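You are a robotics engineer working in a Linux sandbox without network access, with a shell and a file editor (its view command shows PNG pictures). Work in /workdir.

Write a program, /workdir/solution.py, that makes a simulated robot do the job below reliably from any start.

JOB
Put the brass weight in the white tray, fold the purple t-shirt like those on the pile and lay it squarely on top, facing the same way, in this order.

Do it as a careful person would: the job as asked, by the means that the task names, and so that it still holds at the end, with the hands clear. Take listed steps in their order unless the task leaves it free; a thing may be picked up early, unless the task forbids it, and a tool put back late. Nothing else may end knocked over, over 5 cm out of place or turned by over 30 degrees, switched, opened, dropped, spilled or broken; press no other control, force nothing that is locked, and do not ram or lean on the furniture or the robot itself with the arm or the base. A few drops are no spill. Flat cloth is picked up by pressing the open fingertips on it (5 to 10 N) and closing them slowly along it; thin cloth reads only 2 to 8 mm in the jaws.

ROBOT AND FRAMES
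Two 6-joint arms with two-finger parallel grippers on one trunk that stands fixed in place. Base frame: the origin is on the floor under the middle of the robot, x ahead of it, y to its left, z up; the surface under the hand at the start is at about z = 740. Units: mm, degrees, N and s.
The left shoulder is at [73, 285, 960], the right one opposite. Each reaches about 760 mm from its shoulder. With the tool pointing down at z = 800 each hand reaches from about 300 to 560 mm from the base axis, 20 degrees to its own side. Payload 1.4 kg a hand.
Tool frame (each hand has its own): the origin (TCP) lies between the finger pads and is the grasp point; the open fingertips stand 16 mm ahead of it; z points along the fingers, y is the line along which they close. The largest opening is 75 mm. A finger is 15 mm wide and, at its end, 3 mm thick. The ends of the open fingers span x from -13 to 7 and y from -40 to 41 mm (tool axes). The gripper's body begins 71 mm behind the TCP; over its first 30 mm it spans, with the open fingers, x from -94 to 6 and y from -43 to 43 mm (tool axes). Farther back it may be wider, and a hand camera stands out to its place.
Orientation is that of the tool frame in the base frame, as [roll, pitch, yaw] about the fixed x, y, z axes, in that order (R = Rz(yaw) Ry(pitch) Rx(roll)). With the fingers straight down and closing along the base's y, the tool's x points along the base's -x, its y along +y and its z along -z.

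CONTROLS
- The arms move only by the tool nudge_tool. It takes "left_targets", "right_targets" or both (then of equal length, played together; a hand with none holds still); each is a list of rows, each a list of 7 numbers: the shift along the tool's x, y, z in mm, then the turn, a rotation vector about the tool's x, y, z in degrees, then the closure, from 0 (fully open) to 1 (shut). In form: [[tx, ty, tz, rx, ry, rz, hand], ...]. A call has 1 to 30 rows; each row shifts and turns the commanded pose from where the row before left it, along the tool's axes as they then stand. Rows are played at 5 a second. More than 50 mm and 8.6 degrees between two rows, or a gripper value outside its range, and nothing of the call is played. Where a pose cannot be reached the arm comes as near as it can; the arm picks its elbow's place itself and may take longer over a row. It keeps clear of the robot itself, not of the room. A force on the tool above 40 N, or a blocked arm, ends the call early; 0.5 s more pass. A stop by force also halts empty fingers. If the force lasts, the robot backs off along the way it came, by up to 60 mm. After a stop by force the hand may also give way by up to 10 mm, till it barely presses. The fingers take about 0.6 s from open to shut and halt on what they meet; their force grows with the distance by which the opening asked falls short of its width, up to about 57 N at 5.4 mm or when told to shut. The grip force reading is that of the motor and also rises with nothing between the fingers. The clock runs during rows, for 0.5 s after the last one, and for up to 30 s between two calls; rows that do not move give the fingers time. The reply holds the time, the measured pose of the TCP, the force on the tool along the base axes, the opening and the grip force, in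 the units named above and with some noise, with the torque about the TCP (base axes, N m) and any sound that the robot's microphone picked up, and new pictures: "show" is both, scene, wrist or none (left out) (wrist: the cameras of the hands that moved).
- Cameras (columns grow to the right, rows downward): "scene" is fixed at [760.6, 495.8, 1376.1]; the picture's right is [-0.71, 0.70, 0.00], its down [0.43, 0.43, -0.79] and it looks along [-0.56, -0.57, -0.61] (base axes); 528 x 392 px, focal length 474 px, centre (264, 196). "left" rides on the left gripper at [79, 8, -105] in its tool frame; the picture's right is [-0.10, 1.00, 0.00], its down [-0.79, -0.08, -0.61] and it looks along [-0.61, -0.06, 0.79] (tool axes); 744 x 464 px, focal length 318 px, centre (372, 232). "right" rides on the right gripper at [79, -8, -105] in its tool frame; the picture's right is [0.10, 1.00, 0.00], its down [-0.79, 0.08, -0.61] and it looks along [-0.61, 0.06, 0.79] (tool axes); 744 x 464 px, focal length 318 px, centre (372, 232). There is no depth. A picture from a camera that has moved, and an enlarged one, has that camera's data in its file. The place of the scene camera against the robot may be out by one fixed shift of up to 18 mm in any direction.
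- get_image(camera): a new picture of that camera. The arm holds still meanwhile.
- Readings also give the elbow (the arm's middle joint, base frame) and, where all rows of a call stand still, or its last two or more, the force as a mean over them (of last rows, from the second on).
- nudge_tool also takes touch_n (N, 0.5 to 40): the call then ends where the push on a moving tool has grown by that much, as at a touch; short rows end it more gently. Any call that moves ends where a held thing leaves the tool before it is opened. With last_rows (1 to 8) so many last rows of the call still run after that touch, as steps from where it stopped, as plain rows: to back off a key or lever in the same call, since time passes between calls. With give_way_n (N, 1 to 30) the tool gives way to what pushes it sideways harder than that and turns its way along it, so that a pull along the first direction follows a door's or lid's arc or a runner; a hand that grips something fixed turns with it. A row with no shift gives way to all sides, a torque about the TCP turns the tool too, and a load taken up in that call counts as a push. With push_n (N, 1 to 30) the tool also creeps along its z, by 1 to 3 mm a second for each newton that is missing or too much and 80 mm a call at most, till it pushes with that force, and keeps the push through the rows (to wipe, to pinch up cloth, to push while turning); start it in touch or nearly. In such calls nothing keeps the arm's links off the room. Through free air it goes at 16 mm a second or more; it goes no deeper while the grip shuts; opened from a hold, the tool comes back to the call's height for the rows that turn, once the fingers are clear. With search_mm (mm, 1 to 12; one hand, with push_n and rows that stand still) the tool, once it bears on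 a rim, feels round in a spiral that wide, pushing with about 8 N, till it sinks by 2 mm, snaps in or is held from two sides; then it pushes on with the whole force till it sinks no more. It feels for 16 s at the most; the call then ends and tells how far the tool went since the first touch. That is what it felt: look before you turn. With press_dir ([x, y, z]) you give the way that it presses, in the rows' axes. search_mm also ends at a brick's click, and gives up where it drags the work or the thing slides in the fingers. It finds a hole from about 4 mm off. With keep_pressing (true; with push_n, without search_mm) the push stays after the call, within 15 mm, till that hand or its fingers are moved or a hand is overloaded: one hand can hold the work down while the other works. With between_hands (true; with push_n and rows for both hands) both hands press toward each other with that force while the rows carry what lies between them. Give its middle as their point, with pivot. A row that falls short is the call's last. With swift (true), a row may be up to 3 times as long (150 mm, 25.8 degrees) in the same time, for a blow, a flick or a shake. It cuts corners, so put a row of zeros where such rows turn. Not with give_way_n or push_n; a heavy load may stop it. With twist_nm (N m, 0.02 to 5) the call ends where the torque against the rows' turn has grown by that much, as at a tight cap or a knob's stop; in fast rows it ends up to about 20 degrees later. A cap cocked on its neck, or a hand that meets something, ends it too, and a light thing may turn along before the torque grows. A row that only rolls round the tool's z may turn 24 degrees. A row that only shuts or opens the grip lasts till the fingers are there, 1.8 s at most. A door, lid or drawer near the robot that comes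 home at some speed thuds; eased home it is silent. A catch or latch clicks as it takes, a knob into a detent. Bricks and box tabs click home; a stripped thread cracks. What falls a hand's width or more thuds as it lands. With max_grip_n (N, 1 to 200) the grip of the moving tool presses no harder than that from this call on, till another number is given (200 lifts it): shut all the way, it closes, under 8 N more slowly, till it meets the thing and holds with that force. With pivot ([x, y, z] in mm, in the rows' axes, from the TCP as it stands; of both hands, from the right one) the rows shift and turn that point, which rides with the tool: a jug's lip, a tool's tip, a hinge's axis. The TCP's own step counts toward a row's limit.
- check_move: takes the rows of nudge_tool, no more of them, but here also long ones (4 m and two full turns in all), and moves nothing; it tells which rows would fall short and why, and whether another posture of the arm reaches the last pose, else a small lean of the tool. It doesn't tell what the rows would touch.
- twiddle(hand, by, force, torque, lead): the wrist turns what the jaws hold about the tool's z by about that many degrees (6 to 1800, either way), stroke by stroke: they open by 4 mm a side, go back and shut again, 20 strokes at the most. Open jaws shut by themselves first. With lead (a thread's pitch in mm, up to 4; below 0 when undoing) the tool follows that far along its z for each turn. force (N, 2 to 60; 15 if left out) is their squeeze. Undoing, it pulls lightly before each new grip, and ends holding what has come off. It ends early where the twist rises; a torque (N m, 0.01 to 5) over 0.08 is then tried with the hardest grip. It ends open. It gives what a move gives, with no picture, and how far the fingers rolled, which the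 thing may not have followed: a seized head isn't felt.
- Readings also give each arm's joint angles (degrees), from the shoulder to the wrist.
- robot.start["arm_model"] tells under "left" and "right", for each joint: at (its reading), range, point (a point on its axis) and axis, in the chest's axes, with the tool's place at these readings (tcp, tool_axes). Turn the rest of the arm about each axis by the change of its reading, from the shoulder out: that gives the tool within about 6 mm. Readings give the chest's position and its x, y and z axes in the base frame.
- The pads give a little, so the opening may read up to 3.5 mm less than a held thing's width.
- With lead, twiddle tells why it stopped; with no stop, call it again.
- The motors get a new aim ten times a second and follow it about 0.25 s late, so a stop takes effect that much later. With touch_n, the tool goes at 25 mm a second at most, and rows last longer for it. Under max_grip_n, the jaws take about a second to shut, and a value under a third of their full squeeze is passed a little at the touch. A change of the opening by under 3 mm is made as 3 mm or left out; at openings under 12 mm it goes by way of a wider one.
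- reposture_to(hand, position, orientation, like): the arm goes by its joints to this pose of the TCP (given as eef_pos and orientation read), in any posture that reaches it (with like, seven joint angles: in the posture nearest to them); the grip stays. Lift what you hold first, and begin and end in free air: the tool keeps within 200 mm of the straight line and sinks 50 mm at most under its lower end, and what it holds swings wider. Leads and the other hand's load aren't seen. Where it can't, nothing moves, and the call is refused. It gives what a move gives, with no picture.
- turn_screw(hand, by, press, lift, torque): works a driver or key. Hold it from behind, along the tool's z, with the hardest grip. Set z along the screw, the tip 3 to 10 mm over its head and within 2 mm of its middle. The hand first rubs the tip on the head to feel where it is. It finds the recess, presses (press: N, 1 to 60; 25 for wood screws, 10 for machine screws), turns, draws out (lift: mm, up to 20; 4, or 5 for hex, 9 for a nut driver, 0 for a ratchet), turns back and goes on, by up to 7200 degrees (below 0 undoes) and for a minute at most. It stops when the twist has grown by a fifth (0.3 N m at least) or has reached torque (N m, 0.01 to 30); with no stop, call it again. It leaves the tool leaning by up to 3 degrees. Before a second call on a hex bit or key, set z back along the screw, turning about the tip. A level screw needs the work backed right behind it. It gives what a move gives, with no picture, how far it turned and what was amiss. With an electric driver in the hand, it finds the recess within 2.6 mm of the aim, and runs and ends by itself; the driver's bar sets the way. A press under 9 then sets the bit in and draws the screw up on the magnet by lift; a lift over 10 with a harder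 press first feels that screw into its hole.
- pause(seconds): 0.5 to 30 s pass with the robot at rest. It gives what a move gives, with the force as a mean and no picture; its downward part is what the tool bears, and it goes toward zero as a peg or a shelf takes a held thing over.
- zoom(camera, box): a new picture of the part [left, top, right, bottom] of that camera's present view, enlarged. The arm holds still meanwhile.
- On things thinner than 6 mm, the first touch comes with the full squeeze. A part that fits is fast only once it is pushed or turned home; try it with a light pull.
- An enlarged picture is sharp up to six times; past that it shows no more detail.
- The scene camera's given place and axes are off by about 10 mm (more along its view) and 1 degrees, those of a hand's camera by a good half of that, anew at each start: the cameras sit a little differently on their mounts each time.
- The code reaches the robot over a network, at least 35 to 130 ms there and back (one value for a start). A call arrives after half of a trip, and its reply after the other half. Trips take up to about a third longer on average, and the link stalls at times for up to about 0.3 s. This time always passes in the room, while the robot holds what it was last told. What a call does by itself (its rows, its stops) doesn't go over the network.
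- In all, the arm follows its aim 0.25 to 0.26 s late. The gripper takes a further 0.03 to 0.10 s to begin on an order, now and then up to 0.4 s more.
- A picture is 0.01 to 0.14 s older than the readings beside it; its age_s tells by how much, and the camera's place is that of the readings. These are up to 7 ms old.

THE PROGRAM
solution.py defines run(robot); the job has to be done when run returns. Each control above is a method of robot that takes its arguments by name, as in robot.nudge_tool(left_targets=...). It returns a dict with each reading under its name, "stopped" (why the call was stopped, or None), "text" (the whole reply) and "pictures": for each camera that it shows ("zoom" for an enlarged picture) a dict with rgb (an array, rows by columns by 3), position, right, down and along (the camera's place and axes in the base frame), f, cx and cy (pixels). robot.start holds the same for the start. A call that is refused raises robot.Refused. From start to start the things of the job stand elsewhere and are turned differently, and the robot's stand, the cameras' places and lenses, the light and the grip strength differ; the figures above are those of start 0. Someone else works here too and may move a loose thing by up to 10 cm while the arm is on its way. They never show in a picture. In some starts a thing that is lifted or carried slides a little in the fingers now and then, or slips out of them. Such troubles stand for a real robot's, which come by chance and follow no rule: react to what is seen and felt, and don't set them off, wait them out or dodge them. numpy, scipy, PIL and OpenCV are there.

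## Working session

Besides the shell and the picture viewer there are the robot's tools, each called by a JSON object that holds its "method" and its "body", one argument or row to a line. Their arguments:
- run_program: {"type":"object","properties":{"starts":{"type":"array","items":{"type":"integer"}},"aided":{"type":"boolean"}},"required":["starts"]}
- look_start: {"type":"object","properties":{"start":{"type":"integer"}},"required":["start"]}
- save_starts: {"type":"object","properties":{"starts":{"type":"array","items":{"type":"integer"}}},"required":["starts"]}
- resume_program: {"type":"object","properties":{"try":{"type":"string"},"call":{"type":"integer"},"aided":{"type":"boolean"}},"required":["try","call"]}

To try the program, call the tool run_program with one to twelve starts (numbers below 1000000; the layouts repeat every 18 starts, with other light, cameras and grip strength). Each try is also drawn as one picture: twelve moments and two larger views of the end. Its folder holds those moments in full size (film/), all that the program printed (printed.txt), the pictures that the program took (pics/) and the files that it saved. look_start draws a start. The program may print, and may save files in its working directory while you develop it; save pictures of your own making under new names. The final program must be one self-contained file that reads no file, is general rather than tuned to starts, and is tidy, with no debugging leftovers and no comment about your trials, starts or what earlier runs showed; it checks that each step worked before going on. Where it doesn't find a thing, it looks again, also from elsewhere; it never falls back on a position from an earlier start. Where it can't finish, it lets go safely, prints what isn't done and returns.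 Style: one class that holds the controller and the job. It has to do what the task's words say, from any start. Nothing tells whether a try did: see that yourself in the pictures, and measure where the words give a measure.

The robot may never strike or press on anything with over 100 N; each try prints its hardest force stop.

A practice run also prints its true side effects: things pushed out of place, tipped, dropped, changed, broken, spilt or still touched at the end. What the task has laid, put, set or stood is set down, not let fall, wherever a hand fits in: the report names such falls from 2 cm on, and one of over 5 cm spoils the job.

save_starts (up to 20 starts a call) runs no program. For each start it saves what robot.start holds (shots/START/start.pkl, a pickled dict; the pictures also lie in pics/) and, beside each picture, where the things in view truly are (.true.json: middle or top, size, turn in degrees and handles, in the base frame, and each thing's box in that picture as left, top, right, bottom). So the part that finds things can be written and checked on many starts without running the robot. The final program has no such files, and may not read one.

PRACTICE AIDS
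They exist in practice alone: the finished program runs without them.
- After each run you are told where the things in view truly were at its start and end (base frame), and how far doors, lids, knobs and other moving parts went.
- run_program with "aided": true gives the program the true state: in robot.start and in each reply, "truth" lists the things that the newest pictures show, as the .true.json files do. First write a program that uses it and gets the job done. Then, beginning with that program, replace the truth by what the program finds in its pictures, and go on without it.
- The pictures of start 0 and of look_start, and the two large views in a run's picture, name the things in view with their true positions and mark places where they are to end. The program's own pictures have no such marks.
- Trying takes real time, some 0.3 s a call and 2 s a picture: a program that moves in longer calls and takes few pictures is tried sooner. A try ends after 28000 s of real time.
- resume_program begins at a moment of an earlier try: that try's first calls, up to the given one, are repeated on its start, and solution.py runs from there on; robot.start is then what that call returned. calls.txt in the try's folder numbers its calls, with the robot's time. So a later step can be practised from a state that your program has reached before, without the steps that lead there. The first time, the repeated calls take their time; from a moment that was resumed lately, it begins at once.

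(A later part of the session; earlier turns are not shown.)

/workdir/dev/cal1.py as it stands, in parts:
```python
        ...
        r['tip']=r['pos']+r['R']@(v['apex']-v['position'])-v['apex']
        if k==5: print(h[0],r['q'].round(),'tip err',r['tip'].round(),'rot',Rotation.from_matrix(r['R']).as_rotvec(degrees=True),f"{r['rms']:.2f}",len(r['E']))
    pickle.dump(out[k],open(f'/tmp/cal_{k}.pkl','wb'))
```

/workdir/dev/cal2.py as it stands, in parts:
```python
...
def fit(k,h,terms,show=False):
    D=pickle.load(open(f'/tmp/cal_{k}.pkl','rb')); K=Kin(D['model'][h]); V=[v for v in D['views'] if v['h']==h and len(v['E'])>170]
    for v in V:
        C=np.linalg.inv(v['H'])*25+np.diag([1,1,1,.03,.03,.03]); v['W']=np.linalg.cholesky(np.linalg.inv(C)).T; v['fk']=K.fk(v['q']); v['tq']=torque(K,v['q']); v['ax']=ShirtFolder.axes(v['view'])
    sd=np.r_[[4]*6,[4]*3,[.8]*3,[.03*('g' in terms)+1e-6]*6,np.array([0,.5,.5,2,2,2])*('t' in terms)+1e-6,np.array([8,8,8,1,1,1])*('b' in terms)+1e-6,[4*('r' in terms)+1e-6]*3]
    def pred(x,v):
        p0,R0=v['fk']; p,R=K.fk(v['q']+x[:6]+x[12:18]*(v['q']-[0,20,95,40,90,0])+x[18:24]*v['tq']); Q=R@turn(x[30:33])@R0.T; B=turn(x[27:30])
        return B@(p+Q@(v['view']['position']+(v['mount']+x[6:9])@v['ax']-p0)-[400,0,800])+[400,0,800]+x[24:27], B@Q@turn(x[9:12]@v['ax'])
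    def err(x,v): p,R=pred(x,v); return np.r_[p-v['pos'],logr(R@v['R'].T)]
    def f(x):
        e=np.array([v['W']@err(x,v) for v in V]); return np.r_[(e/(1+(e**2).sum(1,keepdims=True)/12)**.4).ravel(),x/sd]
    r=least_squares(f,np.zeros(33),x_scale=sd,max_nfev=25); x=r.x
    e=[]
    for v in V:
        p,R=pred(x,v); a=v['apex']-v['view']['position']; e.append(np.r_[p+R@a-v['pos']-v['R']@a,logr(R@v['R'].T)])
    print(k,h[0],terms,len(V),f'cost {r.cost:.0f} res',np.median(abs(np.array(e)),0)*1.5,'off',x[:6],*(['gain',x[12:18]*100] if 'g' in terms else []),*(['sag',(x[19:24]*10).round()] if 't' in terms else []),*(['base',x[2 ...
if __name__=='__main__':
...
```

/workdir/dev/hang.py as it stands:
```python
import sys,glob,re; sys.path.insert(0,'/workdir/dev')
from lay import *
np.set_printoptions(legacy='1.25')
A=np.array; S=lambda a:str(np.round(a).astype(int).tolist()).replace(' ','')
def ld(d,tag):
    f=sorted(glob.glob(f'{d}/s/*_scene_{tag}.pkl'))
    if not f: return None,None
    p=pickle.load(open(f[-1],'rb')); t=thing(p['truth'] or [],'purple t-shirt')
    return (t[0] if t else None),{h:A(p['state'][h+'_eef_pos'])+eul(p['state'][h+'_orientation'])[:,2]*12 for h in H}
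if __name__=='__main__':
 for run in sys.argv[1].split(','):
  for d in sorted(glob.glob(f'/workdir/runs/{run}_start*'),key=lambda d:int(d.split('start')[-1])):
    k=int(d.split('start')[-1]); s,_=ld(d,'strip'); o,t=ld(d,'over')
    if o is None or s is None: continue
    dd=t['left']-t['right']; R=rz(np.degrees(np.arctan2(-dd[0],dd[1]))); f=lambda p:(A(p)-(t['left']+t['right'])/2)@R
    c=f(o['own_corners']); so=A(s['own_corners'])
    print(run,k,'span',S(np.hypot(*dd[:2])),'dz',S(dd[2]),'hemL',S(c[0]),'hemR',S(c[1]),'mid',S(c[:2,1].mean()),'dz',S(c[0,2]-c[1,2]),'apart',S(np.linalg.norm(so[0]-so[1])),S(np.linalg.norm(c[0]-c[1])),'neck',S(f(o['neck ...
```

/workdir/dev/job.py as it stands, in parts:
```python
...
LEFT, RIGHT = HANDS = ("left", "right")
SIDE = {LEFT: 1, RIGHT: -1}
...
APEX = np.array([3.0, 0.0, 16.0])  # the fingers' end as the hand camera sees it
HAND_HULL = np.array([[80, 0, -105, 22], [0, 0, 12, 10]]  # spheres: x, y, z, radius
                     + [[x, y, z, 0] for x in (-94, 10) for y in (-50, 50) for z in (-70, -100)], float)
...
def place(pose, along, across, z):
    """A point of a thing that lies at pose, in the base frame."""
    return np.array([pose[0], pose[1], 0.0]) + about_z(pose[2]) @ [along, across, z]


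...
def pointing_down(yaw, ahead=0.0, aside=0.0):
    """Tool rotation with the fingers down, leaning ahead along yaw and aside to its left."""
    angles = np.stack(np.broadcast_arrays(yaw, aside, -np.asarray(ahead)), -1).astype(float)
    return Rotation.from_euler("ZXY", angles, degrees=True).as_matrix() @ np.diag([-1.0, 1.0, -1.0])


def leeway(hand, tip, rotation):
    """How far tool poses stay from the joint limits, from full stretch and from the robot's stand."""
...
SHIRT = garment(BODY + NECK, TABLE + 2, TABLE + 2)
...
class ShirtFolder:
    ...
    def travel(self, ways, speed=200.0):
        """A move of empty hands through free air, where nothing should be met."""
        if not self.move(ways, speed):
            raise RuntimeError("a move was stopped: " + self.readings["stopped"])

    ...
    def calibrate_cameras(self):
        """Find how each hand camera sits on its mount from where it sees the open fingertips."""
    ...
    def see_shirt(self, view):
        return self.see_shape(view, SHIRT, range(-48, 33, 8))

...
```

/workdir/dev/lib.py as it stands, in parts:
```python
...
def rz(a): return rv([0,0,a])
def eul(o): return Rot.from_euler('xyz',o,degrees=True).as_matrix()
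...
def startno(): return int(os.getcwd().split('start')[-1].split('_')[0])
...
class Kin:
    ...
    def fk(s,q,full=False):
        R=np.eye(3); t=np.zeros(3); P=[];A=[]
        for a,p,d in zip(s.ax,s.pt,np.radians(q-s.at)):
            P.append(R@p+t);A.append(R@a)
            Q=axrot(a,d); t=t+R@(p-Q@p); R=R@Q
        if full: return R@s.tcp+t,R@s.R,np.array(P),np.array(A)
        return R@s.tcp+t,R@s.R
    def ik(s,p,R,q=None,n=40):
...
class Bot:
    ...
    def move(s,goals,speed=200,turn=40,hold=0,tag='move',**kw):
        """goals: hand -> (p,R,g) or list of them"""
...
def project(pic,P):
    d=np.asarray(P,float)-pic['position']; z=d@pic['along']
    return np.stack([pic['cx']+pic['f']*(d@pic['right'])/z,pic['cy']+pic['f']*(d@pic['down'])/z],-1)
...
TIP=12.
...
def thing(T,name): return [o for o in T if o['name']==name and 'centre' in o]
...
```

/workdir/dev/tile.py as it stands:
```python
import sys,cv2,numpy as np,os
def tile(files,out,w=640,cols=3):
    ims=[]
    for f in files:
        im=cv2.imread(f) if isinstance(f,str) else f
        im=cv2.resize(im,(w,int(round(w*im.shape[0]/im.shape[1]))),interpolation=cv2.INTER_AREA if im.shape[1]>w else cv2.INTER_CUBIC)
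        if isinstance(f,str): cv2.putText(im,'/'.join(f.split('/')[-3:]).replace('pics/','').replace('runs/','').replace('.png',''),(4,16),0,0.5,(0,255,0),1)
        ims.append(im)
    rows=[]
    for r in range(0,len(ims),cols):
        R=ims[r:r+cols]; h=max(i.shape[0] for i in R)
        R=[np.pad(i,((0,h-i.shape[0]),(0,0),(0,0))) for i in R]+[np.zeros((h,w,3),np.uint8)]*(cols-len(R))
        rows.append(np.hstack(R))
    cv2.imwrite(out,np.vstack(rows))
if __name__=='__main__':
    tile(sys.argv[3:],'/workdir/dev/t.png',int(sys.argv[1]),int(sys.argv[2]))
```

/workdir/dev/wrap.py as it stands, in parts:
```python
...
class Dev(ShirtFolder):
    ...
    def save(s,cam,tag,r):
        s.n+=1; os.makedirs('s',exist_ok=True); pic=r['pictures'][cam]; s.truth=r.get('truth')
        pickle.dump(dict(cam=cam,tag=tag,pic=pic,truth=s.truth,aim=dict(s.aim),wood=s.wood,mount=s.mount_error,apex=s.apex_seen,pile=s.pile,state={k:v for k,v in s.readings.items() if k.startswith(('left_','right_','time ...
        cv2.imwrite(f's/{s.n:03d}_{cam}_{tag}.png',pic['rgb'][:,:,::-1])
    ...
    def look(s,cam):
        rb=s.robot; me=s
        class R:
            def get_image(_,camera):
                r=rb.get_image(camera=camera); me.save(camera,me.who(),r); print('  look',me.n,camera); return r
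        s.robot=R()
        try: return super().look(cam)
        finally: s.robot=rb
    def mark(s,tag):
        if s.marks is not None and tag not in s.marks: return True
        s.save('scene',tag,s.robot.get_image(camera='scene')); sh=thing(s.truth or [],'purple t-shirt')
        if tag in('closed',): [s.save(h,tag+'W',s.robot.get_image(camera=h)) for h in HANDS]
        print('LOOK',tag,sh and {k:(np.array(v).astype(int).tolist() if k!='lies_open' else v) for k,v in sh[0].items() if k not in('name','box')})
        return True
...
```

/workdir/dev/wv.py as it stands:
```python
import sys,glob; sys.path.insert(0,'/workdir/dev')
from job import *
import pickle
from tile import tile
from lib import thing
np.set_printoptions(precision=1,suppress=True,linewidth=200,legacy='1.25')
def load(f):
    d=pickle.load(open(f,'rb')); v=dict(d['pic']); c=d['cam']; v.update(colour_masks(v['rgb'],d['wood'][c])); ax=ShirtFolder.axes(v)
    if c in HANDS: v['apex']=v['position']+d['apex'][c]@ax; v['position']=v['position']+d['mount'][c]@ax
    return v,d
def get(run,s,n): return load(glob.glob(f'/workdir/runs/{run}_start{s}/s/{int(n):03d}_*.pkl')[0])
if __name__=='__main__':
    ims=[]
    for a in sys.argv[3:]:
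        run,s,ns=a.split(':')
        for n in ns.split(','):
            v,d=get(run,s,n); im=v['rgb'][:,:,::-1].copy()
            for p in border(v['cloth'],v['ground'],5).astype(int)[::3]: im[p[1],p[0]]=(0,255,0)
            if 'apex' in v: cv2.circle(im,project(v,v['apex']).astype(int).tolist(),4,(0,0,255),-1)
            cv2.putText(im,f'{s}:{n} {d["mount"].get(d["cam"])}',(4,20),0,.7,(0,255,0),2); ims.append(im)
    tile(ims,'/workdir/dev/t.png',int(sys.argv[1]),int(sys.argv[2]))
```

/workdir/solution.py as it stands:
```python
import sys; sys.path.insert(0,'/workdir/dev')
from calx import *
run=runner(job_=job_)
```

```bash
cd /workdir/dev && sed -i "s/^    print(k,h\[0\],terms/    pickle.dump(x,open(f'\/tmp\/x_{k}_{h}_{terms}.pkl','wb'))\n&/" cal2.py && (python cal2.py o 5 1013 0 3 > /tmp/o1 & python cal2.py o 12 16 2 4 >/tmp/o2; wait); cat /tmp/o1 /tmp/o2; cat > /tmp/c.py <<'E'
import sys; sys.path.insert(0,'/workdir/dev')
from wv import *
from lib import Kin,J,eul,logr
from zz import quad,A,rz
for k in (5,0,3,12,16,2,4):
    D=pickle.load(open(f'/tmp/cal_{k}.pkl','rb')); K={h:Kin(D['model'][h]) for h in HANDS}; x={h:pickle.load(open(f'/tmp/x_{k}_{h}_o.pkl','rb'))[:6] for h in HANDS}
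    def err(h,q):
        p0,R0=K[h].fk(q); p,R=K[h].fk(q+x[h]); return p+R@TIP-p0-R0@TIP
    def tip(h,s): return A(s[h+'_eef_pos'])+eul(s[h+'_orientation'])@TIP, err(h,A(s[h+'_joint angles'])[J])
    print('L',k,'start err',*[err(h,K[h].at).round() for h in HANDS])
    for d in sorted(glob.glob('/workdir/runs/01[6-9]_start*')):
        if int(d.split('start')[-1])%18!=k: continue
        fs=sorted(glob.glob(d+'/s/*.pkl')); i=[j for j,f in enumerate(fs) if '_strip' in f]
        if not i: continue
        o=[]
        for part in (fs[:i[0]],fs[i[0]:]):
            for h in HANDS:
                ff=[f for f in part if h+'_pinch' in f]
                if ff: t,e=tip(h,pickle.load(open(ff[-1],'rb'))['state']); o.append(f'{h[0]} {t[2]:.0f}>{t[2]+e[2]:.0f}')
        ff=[f for f in fs if 'scene_over' in f]
        if ff:
            p=pickle.load(open(ff[0],'rb')); (tl,el),(tr,er)=[tip(h,p['state']) for h in HANDS]; s=thing(p['truth'],'purple t-shirt')
            if s:
                dd=tl-tr; R=rz(np.degrees(np.arctan2(-dd[0],dd[1]))); m=(A(s[0]['own_corners'])[:2].mean(0)+s[0]['neck'])/2
                o.append(f'dz {dd[2]:.0f}>{dd[2]+el[2]-er[2]:.0f} dal {((el-er)@R)[0]:.0f} dspan {((el-er)@R)[1]:.0f} swing {((m-(tl+tr)/2)@R)[1]:.0f}>{((m-(tl+tr+el+er)/2)@R)[1]:.0f}')
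        print('  ',d[14:],*o)
E
python /tmp/c.py
```

```text
5 r o 16 cost 79 res [5.5 6.1 8.4 1.1 0.3 0.3] off [ 0.4  2.5 -4.8  7.8  1.5 -1.1] cam [ 2.1 -6.6  9.9 -0.3 -0.5 -0.7]
5 l o 12 cost 51 res [8.2 6.9 6.2 0.9 0.9 1.1] off [-0.  -0.3  0.4 -2.7 -2.4 -0.5] cam [ -0.8   2.  -12.8  -0.2   0.1   0.2]
1013 r o 15 cost 74 res [6.  5.7 8.3 0.8 1.3 0.6] off [ 0.1  2.2 -3.3  6.3  1.1 -1.8] cam [ 0.1 -2.4  7.6 -0.2 -0.4 -0.4]
12 r o 14 cost 39 res [4.9 4.  3.9 0.7 0.8 0.4] off [-0.1  0.  -0.9  0.8 -0.6 -2.3] cam [ 0.1 -2.2 -5.2 -0.1  0.2  0. ]
12 l o 14 cost 52 res [7.1 8.5 8.  0.8 1.9 0.8] off [-0.2  0.6 -0.6  1.8  2.2  0.9] cam [-0.4 -3.  -2.7  0.1  0.3  0.2]
16 r o 16 cost 47 res [6.7 1.1 4.3 0.8 0.8 0.4] off [-0.4  0.8 -1.8  1.3 -1.3 -0.7] cam [-0.4 -4.5 -5.3 -1.   0.3  0.3]
16 l o 10 cost 26 res [8.  5.7 8.5 0.6 0.8 1. ] off [-1.1  1.2 -1.1  2.9 -0.7 -3.7] cam [ 3.6 -3.5  0.3 -0.5  0.2 -0. ]
2 r o 15 cost 37 res [6.2 2.4 3.4 0.4 1.1 0.5] off [ 0.5  0.3 -1.   0.2  0.5 -3.9] cam [-1.1 -1.6 -5.6 -0.3  0.5  0.3]
2 l o 16 cost 39 res [3.6 9.5 6.7 0.5 0.7 0.8] off [-0.4  0.   0.2  0.9  0.3 -0.5] cam [-0.1 -1.3 -4.9 -0.2  0.1  0.1]
4 r o 14 cost 41 res [2.2 3.7 3.6 0.5 0.5 0.4] off [-0.2  1.2 -2.2  3.5 -0.7  1. ] cam [-0.5 -3.3 -0.4 -0.3 -0.4 -0.2]
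4 l o 12 cost 27 res [8.7 4.2 4.4 0.4 0.5 0.2] off [ 0.2  0.1  0.3 -0.8  1.5  1.3] cam [ 0.2 -3.5 -7.4 -0.7  0.1 -0. ]
L 5 start err [  6. -11.  -1.] [-10. -11.  10.]
   016_start5 l 747>750 r 759>752 l 746>754 r 755>752
   017_start5 l 747>749 r 766>754 l 749>756 r 756>752 dz -40>-10 dal 12 dspan -2 swing 33>37
   019_start5 l 747>749 r 766>754 l 748>755 r 757>754 dz -33>-3 dal 0 dspan -3 swing 59>59Traceback (most recent call last):
  File "/workdir/dev/cal2.py", line 26, in <module>
    for t in sys.argv[1].split(','): fit(k,h,t)
                                     ~~~^^^^^^^
  File "/workdir/dev/cal2.py", line 9, in fit
    C=np.linalg.inv(v['H'])*25+np.diag([1,1,1,.03,.03,.03]); v['W']=np.linalg.cholesky(np.linalg.inv(C)).T; v['fk']=K.fk(v['q']); v['tq']=torque(K,v['q']); v['ax']=ShirtFolder.axes(v['view'])
      ~~~~~~~~~~~~~^^^^^^^^
    ainv = _umath_linalg.inv(a, signature=signature)
    raise LinAlgError("Singular matrix")
numpy.linalg.LinAlgError: Singular matrix
Traceback (most recent call last):
  File "/tmp/c.py", line 6, in <module>
    D=pickle.load(open(f'/tmp/cal_{k}.pkl','rb')); K={h:Kin(D['model'][h]) for h in HANDS}; x={h:pickle.load(open(f'/tmp/x_{k}_{h}_o.pkl','rb'))[:6] for h in HANDS}
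                                                                                                             ~~~~^^^^^^^^^^^^^^^^^^^^^^^^^^^^^^
FileNotFoundError: [Errno 2] No such file or directory: '/tmp/x_0_left_o.pkl'
```

```bash
cd /workdir/dev && sed -i "s/np.linalg.inv(v\['H'\])/np.linalg.inv(v['H']+1e-4*np.eye(6))/" cal2.py && (python cal2.py o 1013 0 > /tmp/o1 & python cal2.py o 3 >/tmp/o2; wait); cat /tmp/o1 /tmp/o2; python /tmp/c.py; cat > /tmp/d.py <<'E'
import sys; sys.path.insert(0,'/workdir/dev')
from wv import *
from lib import Kin,J,eul,logr
A=np.array; ims=[]
for run,k in (('019',5),('017',5),('018',12)):
    D=pickle.load(open(f'/tmp/cal_{k}.pkl','rb')); K={h:Kin(D['model'][h]) for h in HANDS}; x={h:pickle.load(open(f'/tmp/x_{k}_{h}_o.pkl','rb'))[:6] for h in HANDS}
    v,p=load(glob.glob(f'/workdir/runs/{run}_start{k}/s/*scene_over.pkl')[0]); s=p['state']; sh=thing(p['truth'],'purple t-shirt')[0]
    c=project(v,A(sh['centre'])); im=cv2.warpAffine(v['rgb'][:,:,::-1],A([[2,0,220-2*c[0]],[0,2,220-2*c[1]]]),(440,440),flags=cv2.INTER_CUBIC); im=(255*(im/255)**.6).astype(np.uint8)
    f=lambda p,col:cv2.circle(im,((project(v,A(p,float))-c)*2+220).astype(int).tolist(),3,col,-1)
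    for h in HANDS:
        q=A(s[h+'_joint angles'])[J]; print(q)
        for dq,col in ((0,(0,0,255)),(x[h],(0,255,0))): t,R=K[h].fk(q+dq); f(t+R@TIP,col)
    for q in sh['own_corners'][:2]+[sh['neck']]: f(q,(255,255,0))
    ims.append(im)
tile(ims,'/workdir/dev/t.png',440,3)
E
python /tmp/d.py
```

```text
1013 r o 15 cost 74 res [6.  5.7 8.3 0.8 1.3 0.6] off [ 0.1  2.2 -3.3  6.3  1.1 -1.8] cam [ 0.1 -2.4  7.6 -0.2 -0.4 -0.4]
1013 l o 12 cost 90 res [9.3 5.3 6.2 0.7 0.5 0.7] off [-0.2 -1.4  2.2 -3.6 -2.  -1.7] cam [ -0.7   0.6 -11.8   0.3  -0.2  -0. ]
0 r o 15 cost 58 res [6.4 5.3 6.5 1.6 1.  0.6] off [-0.9  0.8 -2.2  2.9 -2.1  5.9] cam [ 1.8 -2.9  2.3 -0.1 -0.3 -0.1]
0 l o 12 cost 31 res [3.8 3.9 4.4 0.6 0.6 0.4] off [-0.2 -0.8  1.4 -1.6  0.2 -0.4] cam [-0.2 -1.7 -7.1 -0.4 -0.2 -0.1]
3 r o 16 cost 53 res [6.  3.4 2.  0.8 0.9 0.4] off [ 0.5  0.  -0.6 -0.5  1.3  3.7] cam [ 0.8 -2.3 -7.9 -0.6 -0.1  0.1]
3 l o 12 cost 29 res [4.5 9.1 7.3 0.8 0.6 0.6] off [-0.8  0.5 -0.4  1.8 -0.6 -3.1] cam [ 2.7 -4.2 -5.1 -0.6 -0.2 -0.3]
L 5 start err [  6. -11.  -1.] [-10. -11.  10.]
   016_start5 l 747>750 r 759>752 l 746>754 r 755>752
   017_start5 l 747>749 r 766>754 l 749>756 r 756>752 dz -40>-10 dal 12 dspan -2 swing 33>37
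   019_start5 l 747>749 r 766>754 l 748>755 r 757>754 dz -33>-3 dal 0 dspan -3 swing 59>59
L 0 start err [ 2.  1. -2.] [-2.  7.  7.]
   016_start0 l 752>755 r 748>751 l 750>751 r 749>754 dz -0>-1 dal 12 dspan 5 swing 3>4
   017_start0 l 751>754 r 748>751 l 750>751 r 748>753 dz -1>-2 dal 12 dspan 6 swing 7>8
   019_start0 l 752>754 r 748>751 l 750>751 r 749>754 dz -4>-8 dal 11 dspan 7 swing -9>-7
L 3 start err [-2.  9. -0.] [5. 1. 2.]
   016_start3 l 764>756 r 746>749 l 759>754 r 749>750 dz -7>-16 dal -1 dspan 5 swing -24>-30
   017_start3 l 764>757 r 746>749 l 759>754 r 750>751 dz -5>-15 dal -0 dspan 5 swing -12>-17
   019_start3 l 762>755 r 746>749 l 758>752 r 749>750 dz 3>-6 dal 0 dspan 5 swing -11>-17
L 12 start err [ 0.  9. -0.] [-0. -0.  4.]
   016_start12 l 758>754 r 748>752 l 756>751 r 748>751 dz 2>-10 dal -3 dspan 10 swing -3>-8
   017_start12 l 758>754 r 749>752 l 757>752 r 749>753 dz 13>0 dal -3 dspan 9 swing -0>-5
   018_start1002 l 758>754 r 749>752 l 757>751 r 748>751 dz 3>-10 dal -2 dspan 10 swing 3>-2
   018_start12 l 757>753 r 749>752 l 756>751 r 748>751 dz 4>-8 dal -3 dspan 10 swing 17>12
   019_start12 l 757>753 r 749>752 l 757>752 r 748>752
L 16 start err [-2. 11.  0.] [3. 1. 3.]
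   019_start16 l 766>755 r 748>749 l 760>751 r 748>750 dz -4>-13 dal -3 dspan 9 swing -25>-30
L 2 start err [-2.  6. -1.] [ 3. -2.  3.]
   019_start2 l 757>754 r 747>749 l 757>754 r 750>751 dz -4>-9 dal -6 dspan 0 swing 10>6
L 4 start err [ 4.  0. -3.] [-6.  1.  6.]
   016_start4 l 754>753 r 751>748 l 755>753 r 750>750 dz -1>6 dal 7 dspan 2 swing -2>-3
   017_start4 l 754>752 r 752>749 l 755>753 r 750>750 dz -5>-0 dal 9 dspan 5 swing -33>-33
   019_start4 l 754>753 r 751>748 l 754>752 r 750>749
[ -14.4   42.2   73.1   29.1    7.6 -110.5]
[ 30.3  64.4  35.5  -5.8  38.9 -19.5]
[ -6.7  47.3  38.9  68.3  49.  -89.5]
[ 33.9  60.6  33.3  10.4  56.5 -37.1]
[  0.1  44.8  40.9  58.2  65.8 -65.4]
[ 30.4  67.6  36.5  -7.3  51.7 -54.8]
```

View /workdir/dev/t.png

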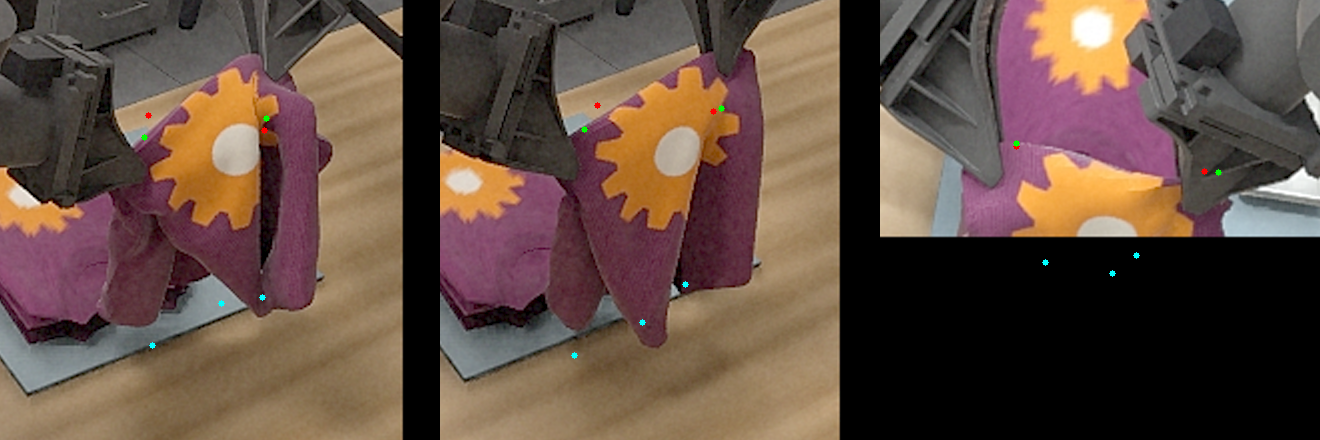

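```bash
cd /workdir/dev && cat > /tmp/d.py <<'E'
import sys; sys.path.insert(0,'/workdir/dev')
from wv import *
from lib import Kin,J,eul,logr
A=np.array; ims=[]
for run,k,tag in (('017',5,'over'),('017',5,'landed')):
    D=pickle.load(open(f'/tmp/cal_{k}.pkl','rb')); K={h:Kin(D['model'][h]) for h in HANDS}; x={h:pickle.load(open(f'/tmp/x_{k}_{h}_o.pkl','rb'))[:6] for h in HANDS}
    v,p=load(glob.glob(f'/workdir/runs/{run}_start{k}/s/*scene_{tag}.pkl')[0]); s=p['state']; print(v['position'],v['along'],v['f'])
    im=cv2.resize(v['rgb'][:,:,::-1],None,fx=2,fy=2,interpolation=cv2.INTER_CUBIC); im=(255*(im/255)**.6).astype(np.uint8)
    for h in HANDS:
        q=A(s[h+'_joint angles'])[J]
        for dq,col in ((0,(0,0,255)),(x[h],(0,255,0))):
            t,R,Pn,_=K[h].fk(q+dq,True); cv2.polylines(im,[(project(v,np.vstack([Pn,t+R@[-44,0,-80],t+R@TIP]))*2).astype(np.int32)],False,col,1)
    ims.append(im)
tile(ims,'/workdir/dev/t.png',800,2)
E
python /tmp/d.py
```

```text
[ 956.7 -244.8 1379.4] [-0.7  0.4 -0.7] 453.4Traceback (most recent call last):
  File "/tmp/d.py", line 7, in <module>
    v,p=load(glob.glob(f'/workdir/runs/{run}_start{k}/s/*scene_{tag}.pkl')[0]); s=p['state']; print(v['position'],v['along'],v['f'])
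             ~~~~~~~~~~~~~~~~~~~~~~~~~~~~~~~~~~~~~~~~~~~~~~~~~~~~~~~~~~~~~^^^
IndexError: list index out of range
```

View /workdir/dev/t.png

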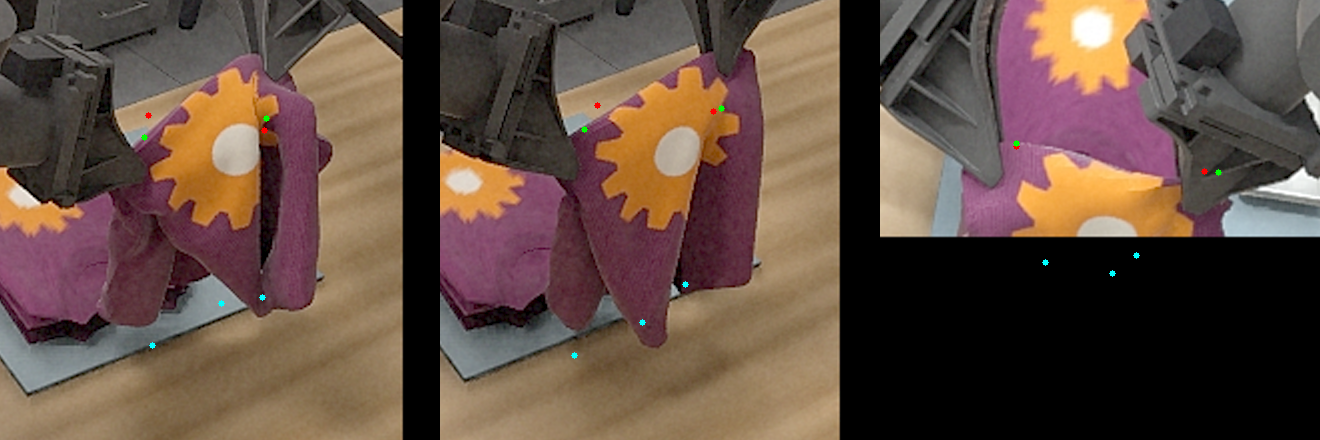

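```bash
cd /workdir/dev && sed -i "s/5,'landed'/5,'end'/" /tmp/d.py && python /tmp/d.py
```

```text
[ 956.7 -244.8 1379.4] [-0.7  0.4 -0.7] 453.4
[ 956.7 -244.8 1379.4] [-0.7  0.4 -0.7] 453.4
```

View /workdir/dev/t.png

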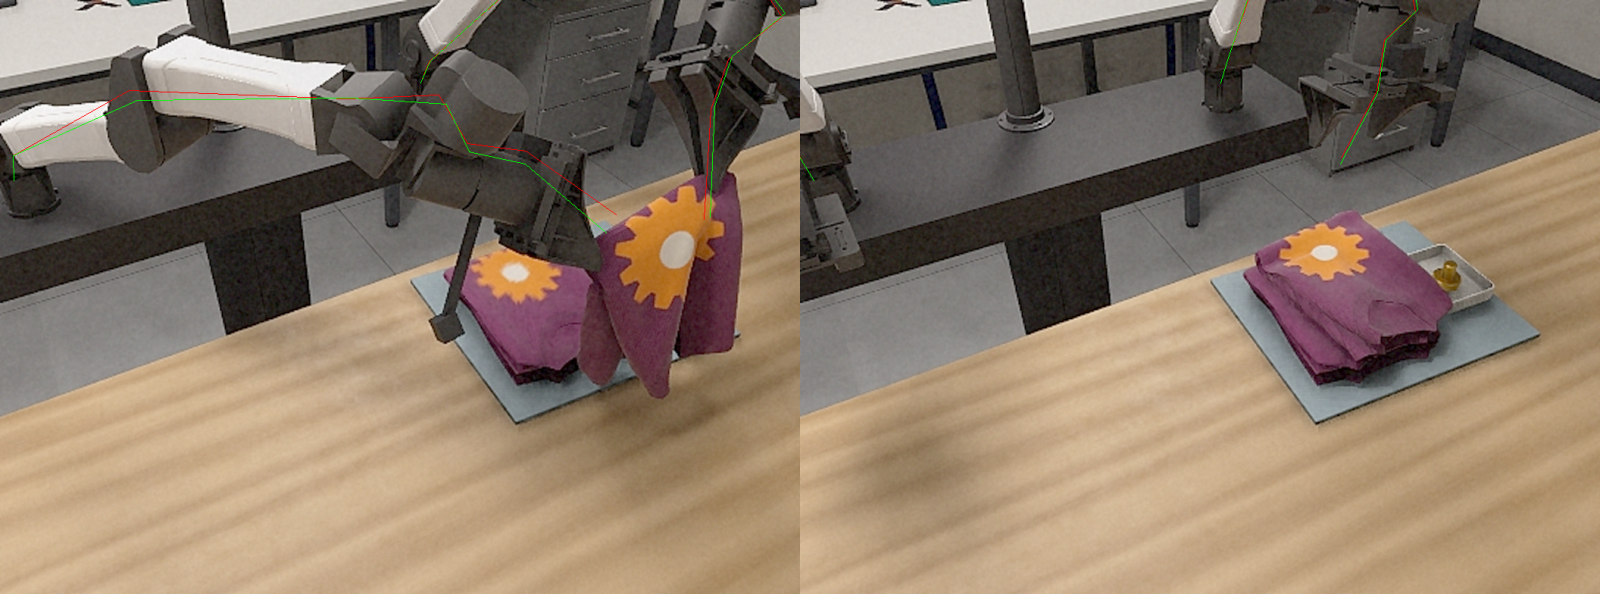

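```bash
cd /workdir && cat > dev/caly.py <<'E'
from wrap import *
import glob
from lib import Kin,J
def job_(s):
    sh=s.see_shirt(s.look('scene')); print(sh)
    pickle.dump(dict(model=s.robot.start['arm_model'],sh=sh),open('model.pkl','wb'))
    s.calibrate_cameras()
    aim=pickle.load(open(glob.glob(f'/workdir/runs/017_start{startno()}/s/*scene_over.pkl')[0],'rb'))['aim']
    s.travel({h:[(aim[h][0]+[-150,60*SIDE[h],0],aim[h][1],14),(aim[h][0],aim[h][1],0),(None,),(None,)] for h in HANDS}); s.mark('over')
    for h in HANDS: s.save(h,'ov',s.robot.get_image(camera=h))
    s.travel({h:[(aim[h][0]+[-150,60*SIDE[h],0],aim[h][1],14)] for h in HANDS})
    rng=np.random.default_rng(0); out=np.array([place(sh,a,b,742) for a,b in SHIRT['outline']]); cog=place(sh,280,0,742)
    for h,o in ((RIGHT,LEFT),):
        s.travel({o:[(np.array([300,480*SIDE[o],980.]),pointing_down(20*SIDE[o]),75)]})
        K=Kin(s.robot.start['arm_model'][h]); C=[]
        while len(C)<100:
            q=rng.uniform([-50,50,32,-20,30,-110],[40,80,50,80,150,110]); t,R=K.fk(q); tip=t+R@TIP
            if leeway(h,tip,R)<5 or (tip+(HAND_HULL[:,:3]-TIP)@R.T)[:,2].min()<850: continue
            v=dict(position=tip+R@[79,8*SIDE[h],-117],right=R@[-.1*SIDE[h],1,0],down=R@[-.79,-.08*SIDE[h],-.61],along=R@[-.61,-.06*SIDE[h],.79],f=318,cx=372,cy=232)
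            ok=lambda p:(abs(project(v,p)-[372,190])<[330,160]).all(-1)
            if not ok(cog) or ok(out).mean()<.6: continue
            C.append((q,tip,R))
        S=[C.pop()]
        for _ in range(13): S.append(C.pop(int(np.argmax([min(np.linalg.norm((c[0]-d[0])*[1.5,1.5,1.5,1,1,.6]) for d in S) for c in C]))))
        while S:
            q=np.array(s.readings[h+'_joint angles'])[J]; _,tip,R=S.pop(int(np.argmin([np.linalg.norm(c[0]-q) for c in S])))
            try: s.move({h:[(tip,R,75),(None,),(None,)]},speed=240)
            except RuntimeError as e: print(e); continue
            s.save(h,'cal',s.robot.get_image(camera=h))
Dev.who=lambda s:'x'
E
sed -i 's/calx/caly/' solution.py
```

```text
(no output)
```

{"method": "run_program", "body": {
  "starts": [5,12],
  "aided": true
}}

```text
start 5: the program ran to its end; ended at 59 s after 41 calls; force stops 0; side effects: none; picture: runs/021_start5/film.png
truly, at the start (base frame, mm): brass weight middle [386.0, -4.0, 757.0], turned 71.0 degrees; white tray top [494.0, 400.0, 752.0], turned 86.0 degrees; purple t-shirt middle [579.0, -205.0, 742.0], its own corners (two of the hem, then the upper outer ends) [[348.0, -38.0, 742.0], [348.0, -371.0, 742.0], [694.0, -457.0, 743.0], [694.0, 48.0, 743.0]], the middle of its top edge [782.0, -205.0, 742.0], 100% lying open; folded purple t-shirt middle [476.0, 228.0, 779.0], turned -93.0 degrees; folded purple t-shirt middle [486.0, 228.0, 758.0], turned -96.0 degrees; shirt pile board middle [477.0, 283.0, 744.0], turned -94.0 degrees; white tray middle [494.0, 400.0, 759.0], turned -94.0 degrees
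truly, at the end (base frame, mm): brass weight middle [386.0, -4.0, 757.0], turned 71.0 degrees; white tray top [494.0, 400.0, 752.0], turned 86.0 degrees; purple t-shirt middle [579.0, -205.0, 742.0], its own corners (two of the hem, then the upper outer ends) [[348.0, -38.0, 742.0], [348.0, -371.0, 742.0], [694.0, -457.0, 743.0], [694.0, 48.0, 743.0]], the middle of its top edge [782.0, -205.0, 742.0], 100% lying open; white tray middle [494.0, 400.0, 759.0], turned -94.0 degrees; shirt pile board middle [477.0, 283.0, 744.0], turned -94.0 degrees; folded purple t-shirt middle [476.0, 228.0, 779.0], turned -93.0 degrees; folded purple t-shirt middle [486.0, 228.0, 758.0], turned -96.0 degrees

start 12: the program ran to its end; ended at 58 s after 41 calls; force stops 0; side effects: none; picture: runs/021_start12/film.png
truly, at the start (base frame, mm): brass weight middle [353.0, -55.0, 757.0], turned 84.0 degrees; white tray top [479.0, 350.0, 752.0], turned 102.0 degrees; purple t-shirt middle [529.0, -255.0, 742.0], its own corners (two of the hem, then the upper outer ends) [[298.0, -88.0, 742.0], [298.0, -421.0, 742.0], [644.0, -507.0, 743.0], [644.0, -3.0, 743.0]], the middle of its top edge [732.0, -255.0, 742.0], 100% lying open; folded purple t-shirt middle [509.0, 180.0, 779.0], turned -77.0 degrees; folded purple t-shirt middle [519.0, 192.0, 758.0], turned -80.0 degrees; shirt pile board middle [495.0, 233.0, 744.0], turned -78.0 degrees; white tray middle [479.0, 350.0, 759.0], turned -78.0 degrees
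truly, at the end (base frame, mm): brass weight middle [353.0, -55.0, 757.0], turned 84.0 degrees; white tray top [479.0, 350.0, 752.0], turned 102.0 degrees; purple t-shirt middle [529.0, -255.0, 742.0], its own corners (two of the hem, then the upper outer ends) [[298.0, -88.0, 742.0], [298.0, -421.0, 742.0], [644.0, -507.0, 743.0], [644.0, -3.0, 743.0]], the middle of its top edge [732.0, -255.0, 742.0], 100% lying open; white tray middle [479.0, 350.0, 759.0], turned -78.0 degrees; shirt pile board middle [495.0, 233.0, 744.0], turned -78.0 degrees; folded purple t-shirt middle [509.0, 180.0, 779.0], turned -77.0 degrees; folded purple t-shirt middle [519.0, 192.0, 758.0], turned -80.0 degrees
```

```bash
cd /workdir/dev && grep -h -B1 "LOOK over" ../runs/021_start*/log.txt | cut -c1-200; sed -i "s/(('017',5,'over'),('017',5,'end'))/(('021',5,'over'),('021',12,'over'))/" /tmp/d.py && python /tmp/d.py; cp /tmp/cal_5.pkl /tmp/cal_5a.pkl; cp /tmp/cal_12.pkl /tmp/cal_12a.pkl; sed -i 's/if k==5: print/if 1: print/' cal1.py; python cal1.py 021 5
```

```text
x            t=9 n=26 gap=110 | l [ 641  279 1007] d=[-1  2  2] tilt=43 F=[-6  0 -3] w=0.0 g=41 | r [ 669  142 1016] d=[-2  0 11] tilt=84 F=[-8 -4  0] w=0.0 g=41
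LOOK over {'centre': [529, -255, 742], 'corners': [[298, -88, 742], [298, -421, 742], [644, -507, 743], [644, -3, 743]], 'top_z': 748, 'own_corners': [[298, -88, 742], [298, -421, 742], [644, -507, 74
--
x            t=9 n=23 gap=118 | l [ 631  299 1016] d=[ 1 -1 11] tilt=47 F=[3 0 2] w=0.0 g=38 | r [ 619  153 1031] d=[-2  1 26] tilt=76 F=[-11  -6  -2] w=0.0 g=42
LOOK over {'centre': [579, -205, 742], 'corners': [[348, -38, 742], [348, -371, 742], [694, -457, 743], [694, 48, 743]], 'top_z': 748, 'own_corners': [[348, -38, 742], [348, -371, 742], [694, -457, 74
[ 956.7 -244.8 1379.4] [-0.7  0.4 -0.7] 453.4
[ 830.7  190.4 1570.4] [-0.5 -0.2 -0.8] 447.8
r [ -2.  54.  48.  47.  83. -32.] tip err [ -4.   1. -16.] rot [-1.4  5.3  0.8] 0.88 286
r [-27.  51.  47.  56.  82. -75.] tip err [  7.  18. -27.] rot [2.3 4.7 0.8] 0.41 275
r [  -8.   58.   36.   68.   61. -110.] tip err [ -2.  -1. -16.] rot [-0.2  5.3  0.9] 0.60 381
r [ -40.   58.   38.   80.   32. -107.] tip err [10. 10. -8.] rot [2.  3.8 0.8] 0.42 326
r [-27.  66.  40.  35.  36. -65.] tip err [  6.  17. -29.] rot [ 2.   4.1 -2.3] 0.48 205
r [-27.  72.  38.  79.  31.  -5.] tip err [-1. 13. -4.] rot [-0.   3.2  0.2] 0.66 358
r [ 4. 58. 42. 68. 57. 27.] tip err [ -5.  -2. -10.] rot [-2.7  6.6  1.4] 0.83 360
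r [ 39.  53.  48.  79. 107.  46.] tip err [-16. -65. -12.] rot [-2.9 -0.  11.1] 1.44 274
r [ 2. 53. 36. 60. 76. 94.] tip err [  0.   5. -20.] rot [-2.4  6.9  1. ] 0.81 248
r [-20.  48.  40.  63.  40.  92.] tip err [ 14.  14. -10.] rot [-0.8  6.1  0.6] 0.88 373
r [ 24.  62.  49.  26. 113. 107.] tip err [  5.  -6. -32.] rot [-6.6  5.3 -0.8] 0.96 284
r [ 18.  65.  34.  72. 132. -28.] tip err [ -1. -13.   1.] rot [-2.7  6.1  1.6] 0.70 258
r [ 28.  66.  45.  36. 144. -54.] tip err [10. -8. -3.] rot [-5.1  5.5  0.5] 1.07 197
r [  25.   54.   31.   38.  120. -109.] tip err [ 22.  -5. -61.] rot [-6.6 12.5  0.6] 1.00 274
```

View /workdir/dev/t.png

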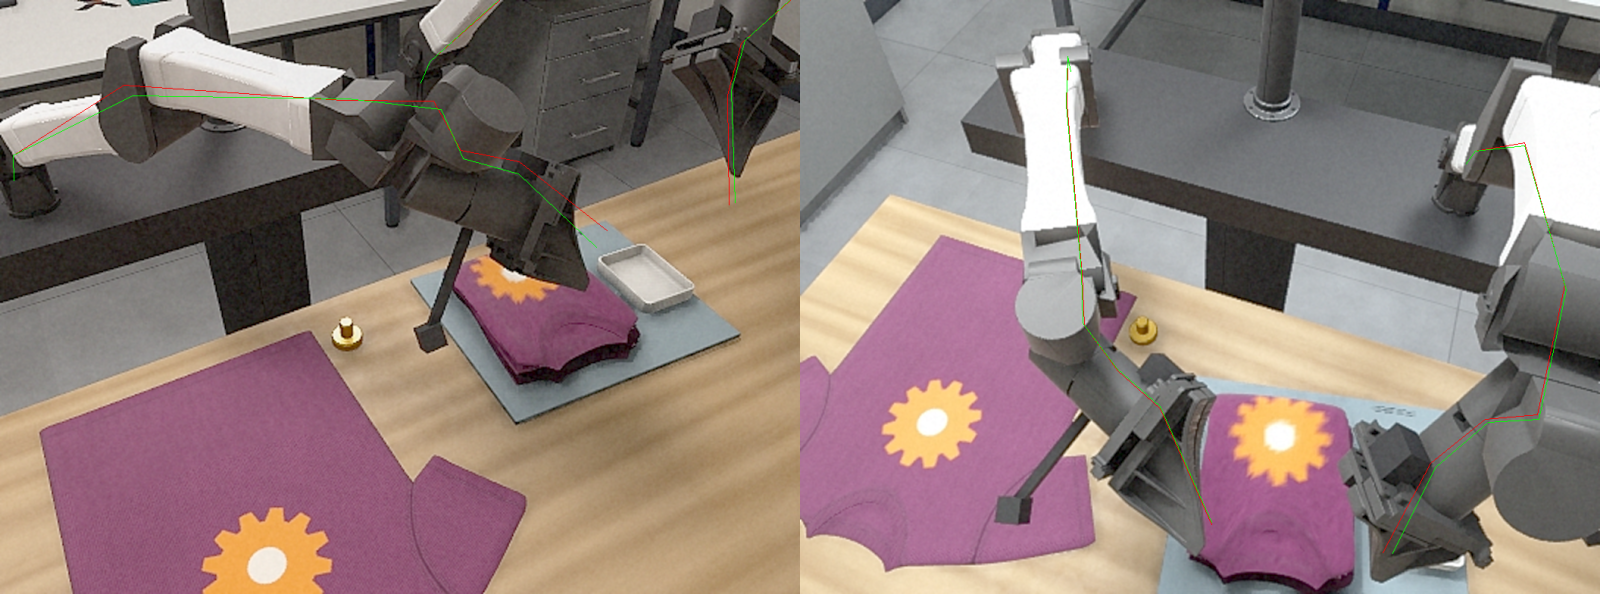

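```bash
cd /workdir/dev && cat > /tmp/e.py <<'E'
import sys; sys.path.insert(0,'/workdir/dev')
from wv import *
from lib import Kin,J,eul,logr
A=np.array
for k in (5,12):
    D=pickle.load(open(f'/tmp/cal_{k}a.pkl','rb')); K={h:Kin(D['model'][h]) for h in HANDS}
    for f in sorted(glob.glob(f'/workdir/runs/021_start{k}/s/*right_[oc][va]*.pkl'))[2:(20 if k==5 else 7)]:
        v,p=load(f); s=p['state']; h='right'; q=A(s[h+'_joint angles'])[J]; R=eul(s[h+'_orientation']); t,Ra,_=p['aim'][h]; qa,_=K[h].ik(t-Ra@TIP,Ra,q)
        print(k,q.round(),'q-aim',q-qa,'drift',v['apex']-A(s[h+'_eef_pos'])-R@APEX,'F',s[h+'_contact_force'],s[h+'_moment'])
E
python /tmp/e.py
```

```text
5 [-27.  51.  47.  56.  82. -75.] q-aim [-0.2 -0.8  1.6 -0.8  0.2  0.2] drift [-0.   0.7  0. ] F [-3.5, 1.7, -0.7] [-0.01, -0.01, -0.03]
5 [  -8.   58.   36.   68.   61. -110.] q-aim [-0.5 -1.7  1.6 -0.7  0.4  0.3] drift [-1.6  1.  -2.9] F [-10.9, 1.8, -1.7] [-0.03, -0.04, -0.02]
5 [ -40.   58.   38.   80.   32. -107.] q-aim [-0.1 -0.2 -2.5  0.8  0.8 -0.8] drift [-1.5  0.8 -1.1] F [0.9, -1.8, 1.4] [-0.08, 0.0, 0.0]
5 [-27.  66.  40.  35.  36. -65.] q-aim [-0.1 -1.1  2.3 -1.2 -0.4 -0.4] drift [ 1.4 -1.   4.3] F [-8.6, 5.9, -1.5] [-0.01, -0.14, 0.06]
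5 [-27.  72.  38.  79.  31.  -5.] q-aim [-0.1 -0.5  1.1 -0.6  0.7 -0.2] drift [ 0.  -0.6 -0.3] F [2.4, -2.1, -0.7] [-0.02, 0.05, 0.01]
5 [ 4. 58. 42. 68. 57. 27.] q-aim [ 0.  -1.9  2.3 -1.3 -0.5 -0.3] drift [ 0.1 -0.3  0.5] F [-11.2, -0.3, -2.2] [0.0, -0.09, 0.02]
5 [ 39.  53.  48.  79. 107.  46.] q-aim [ 0.  -0.9  0.9 -0.6 -0.5 -0.1] drift [0.1 0.4 0.1] F [-3.6, -4.5, -0.8] [0.04, 0.02, 0.03]
5 [ 2. 53. 36. 60. 76. 94.] q-aim [ 0.1  0.1 -0.5  0.5  0.5 -0.3] drift [-0.7 -0.2 -0.4] F [3.1, -0.1, 0.9] [-0.04, 0.01, 0.0]
5 [-20.  48.  40.  63.  40.  92.] q-aim [-0.1 -1.7  1.2 -0.5  0.9  0.1] drift [-0.8 -0.1 -0.5] F [-1.6, 0.9, 0.2] [-0.06, 0.0, -0.05]
5 [ 24.  62.  49.  26. 113. 107.] q-aim [ 0.2 -0.7  1.2 -0.2 -0.4  0.1] drift [-0.3  0.4  1.2] F [-8.8, -3.5, -0.5] [0.08, -0.01, 0.06]
5 [ 18.  65.  34.  72. 132. -28.] q-aim [-0.2  0.9 -1.7  0.9 -0.8  0.9] drift [ 0.2  0.8 -0. ] F [0.5, 0.5, -0.9] [0.06, -0.04, 0.02]
5 [ 28.  66.  45.  36. 144. -54.] q-aim [-0.2  2.1 -3.1  2.6 -0.5  1.1] drift [-2.6  0.  -4.4] F [7.1, 4.2, -0.9] [0.05, 0.03, -0.01]
5 [  25.   54.   31.   38.  120. -109.] q-aim [ 0.1 -0.6 -2.3  0.8  0.2  0.6] drift [-0.4  0.9 -7.9] F [-10.1, -4.3, -3.8] [0.06, -0.05, -0.04]
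12 [  40.   55.   39.   56.  144. -107.] q-aim [-0.2 -0.2 -1.3  0.1 -0.6 -0.4] drift [ 0.1 -0.4 -0. ] F [-3.9, -4.0, -0.9] [0.01, 0.04, 0.06]
12 [ 12.  52.  42.  77. 104. -71.] q-aim [-0.2  0.2  0.6 -0.   0.3 -0.2] drift [-0.  -0.3 -0.1] F [-7.0, -1.7, -1.7] [-0.05, -0.04, 0.01]
12 [-13.  57.  35.  77.  99. -36.] q-aim [ 0.1 -1.   1.3 -0.6  0.4 -0.4] drift [ 0.   0.  -0.5] F [-2.1, 0.7, 0.5] [-0.04, 0.01, 0.0]
12 [ 5. 53. 43. 65. 65.  4.] q-aim [-0.3  0.9 -0.5  0.7  0.6 -0.6] drift [ 0.   0.2 -0.4] F [6.1, -0.2, 0.8] [-0.05, 0.01, 0.01]
12 [  2.  52.  46.  74. 116.  21.] q-aim [ 0.3 -0.8  0.6 -0.3 -0.5 -0.4] drift [ 0.5  0.3 -0.1] F [0.4, -0.2, 0.8] [0.02, 0.01, -0.02]
```

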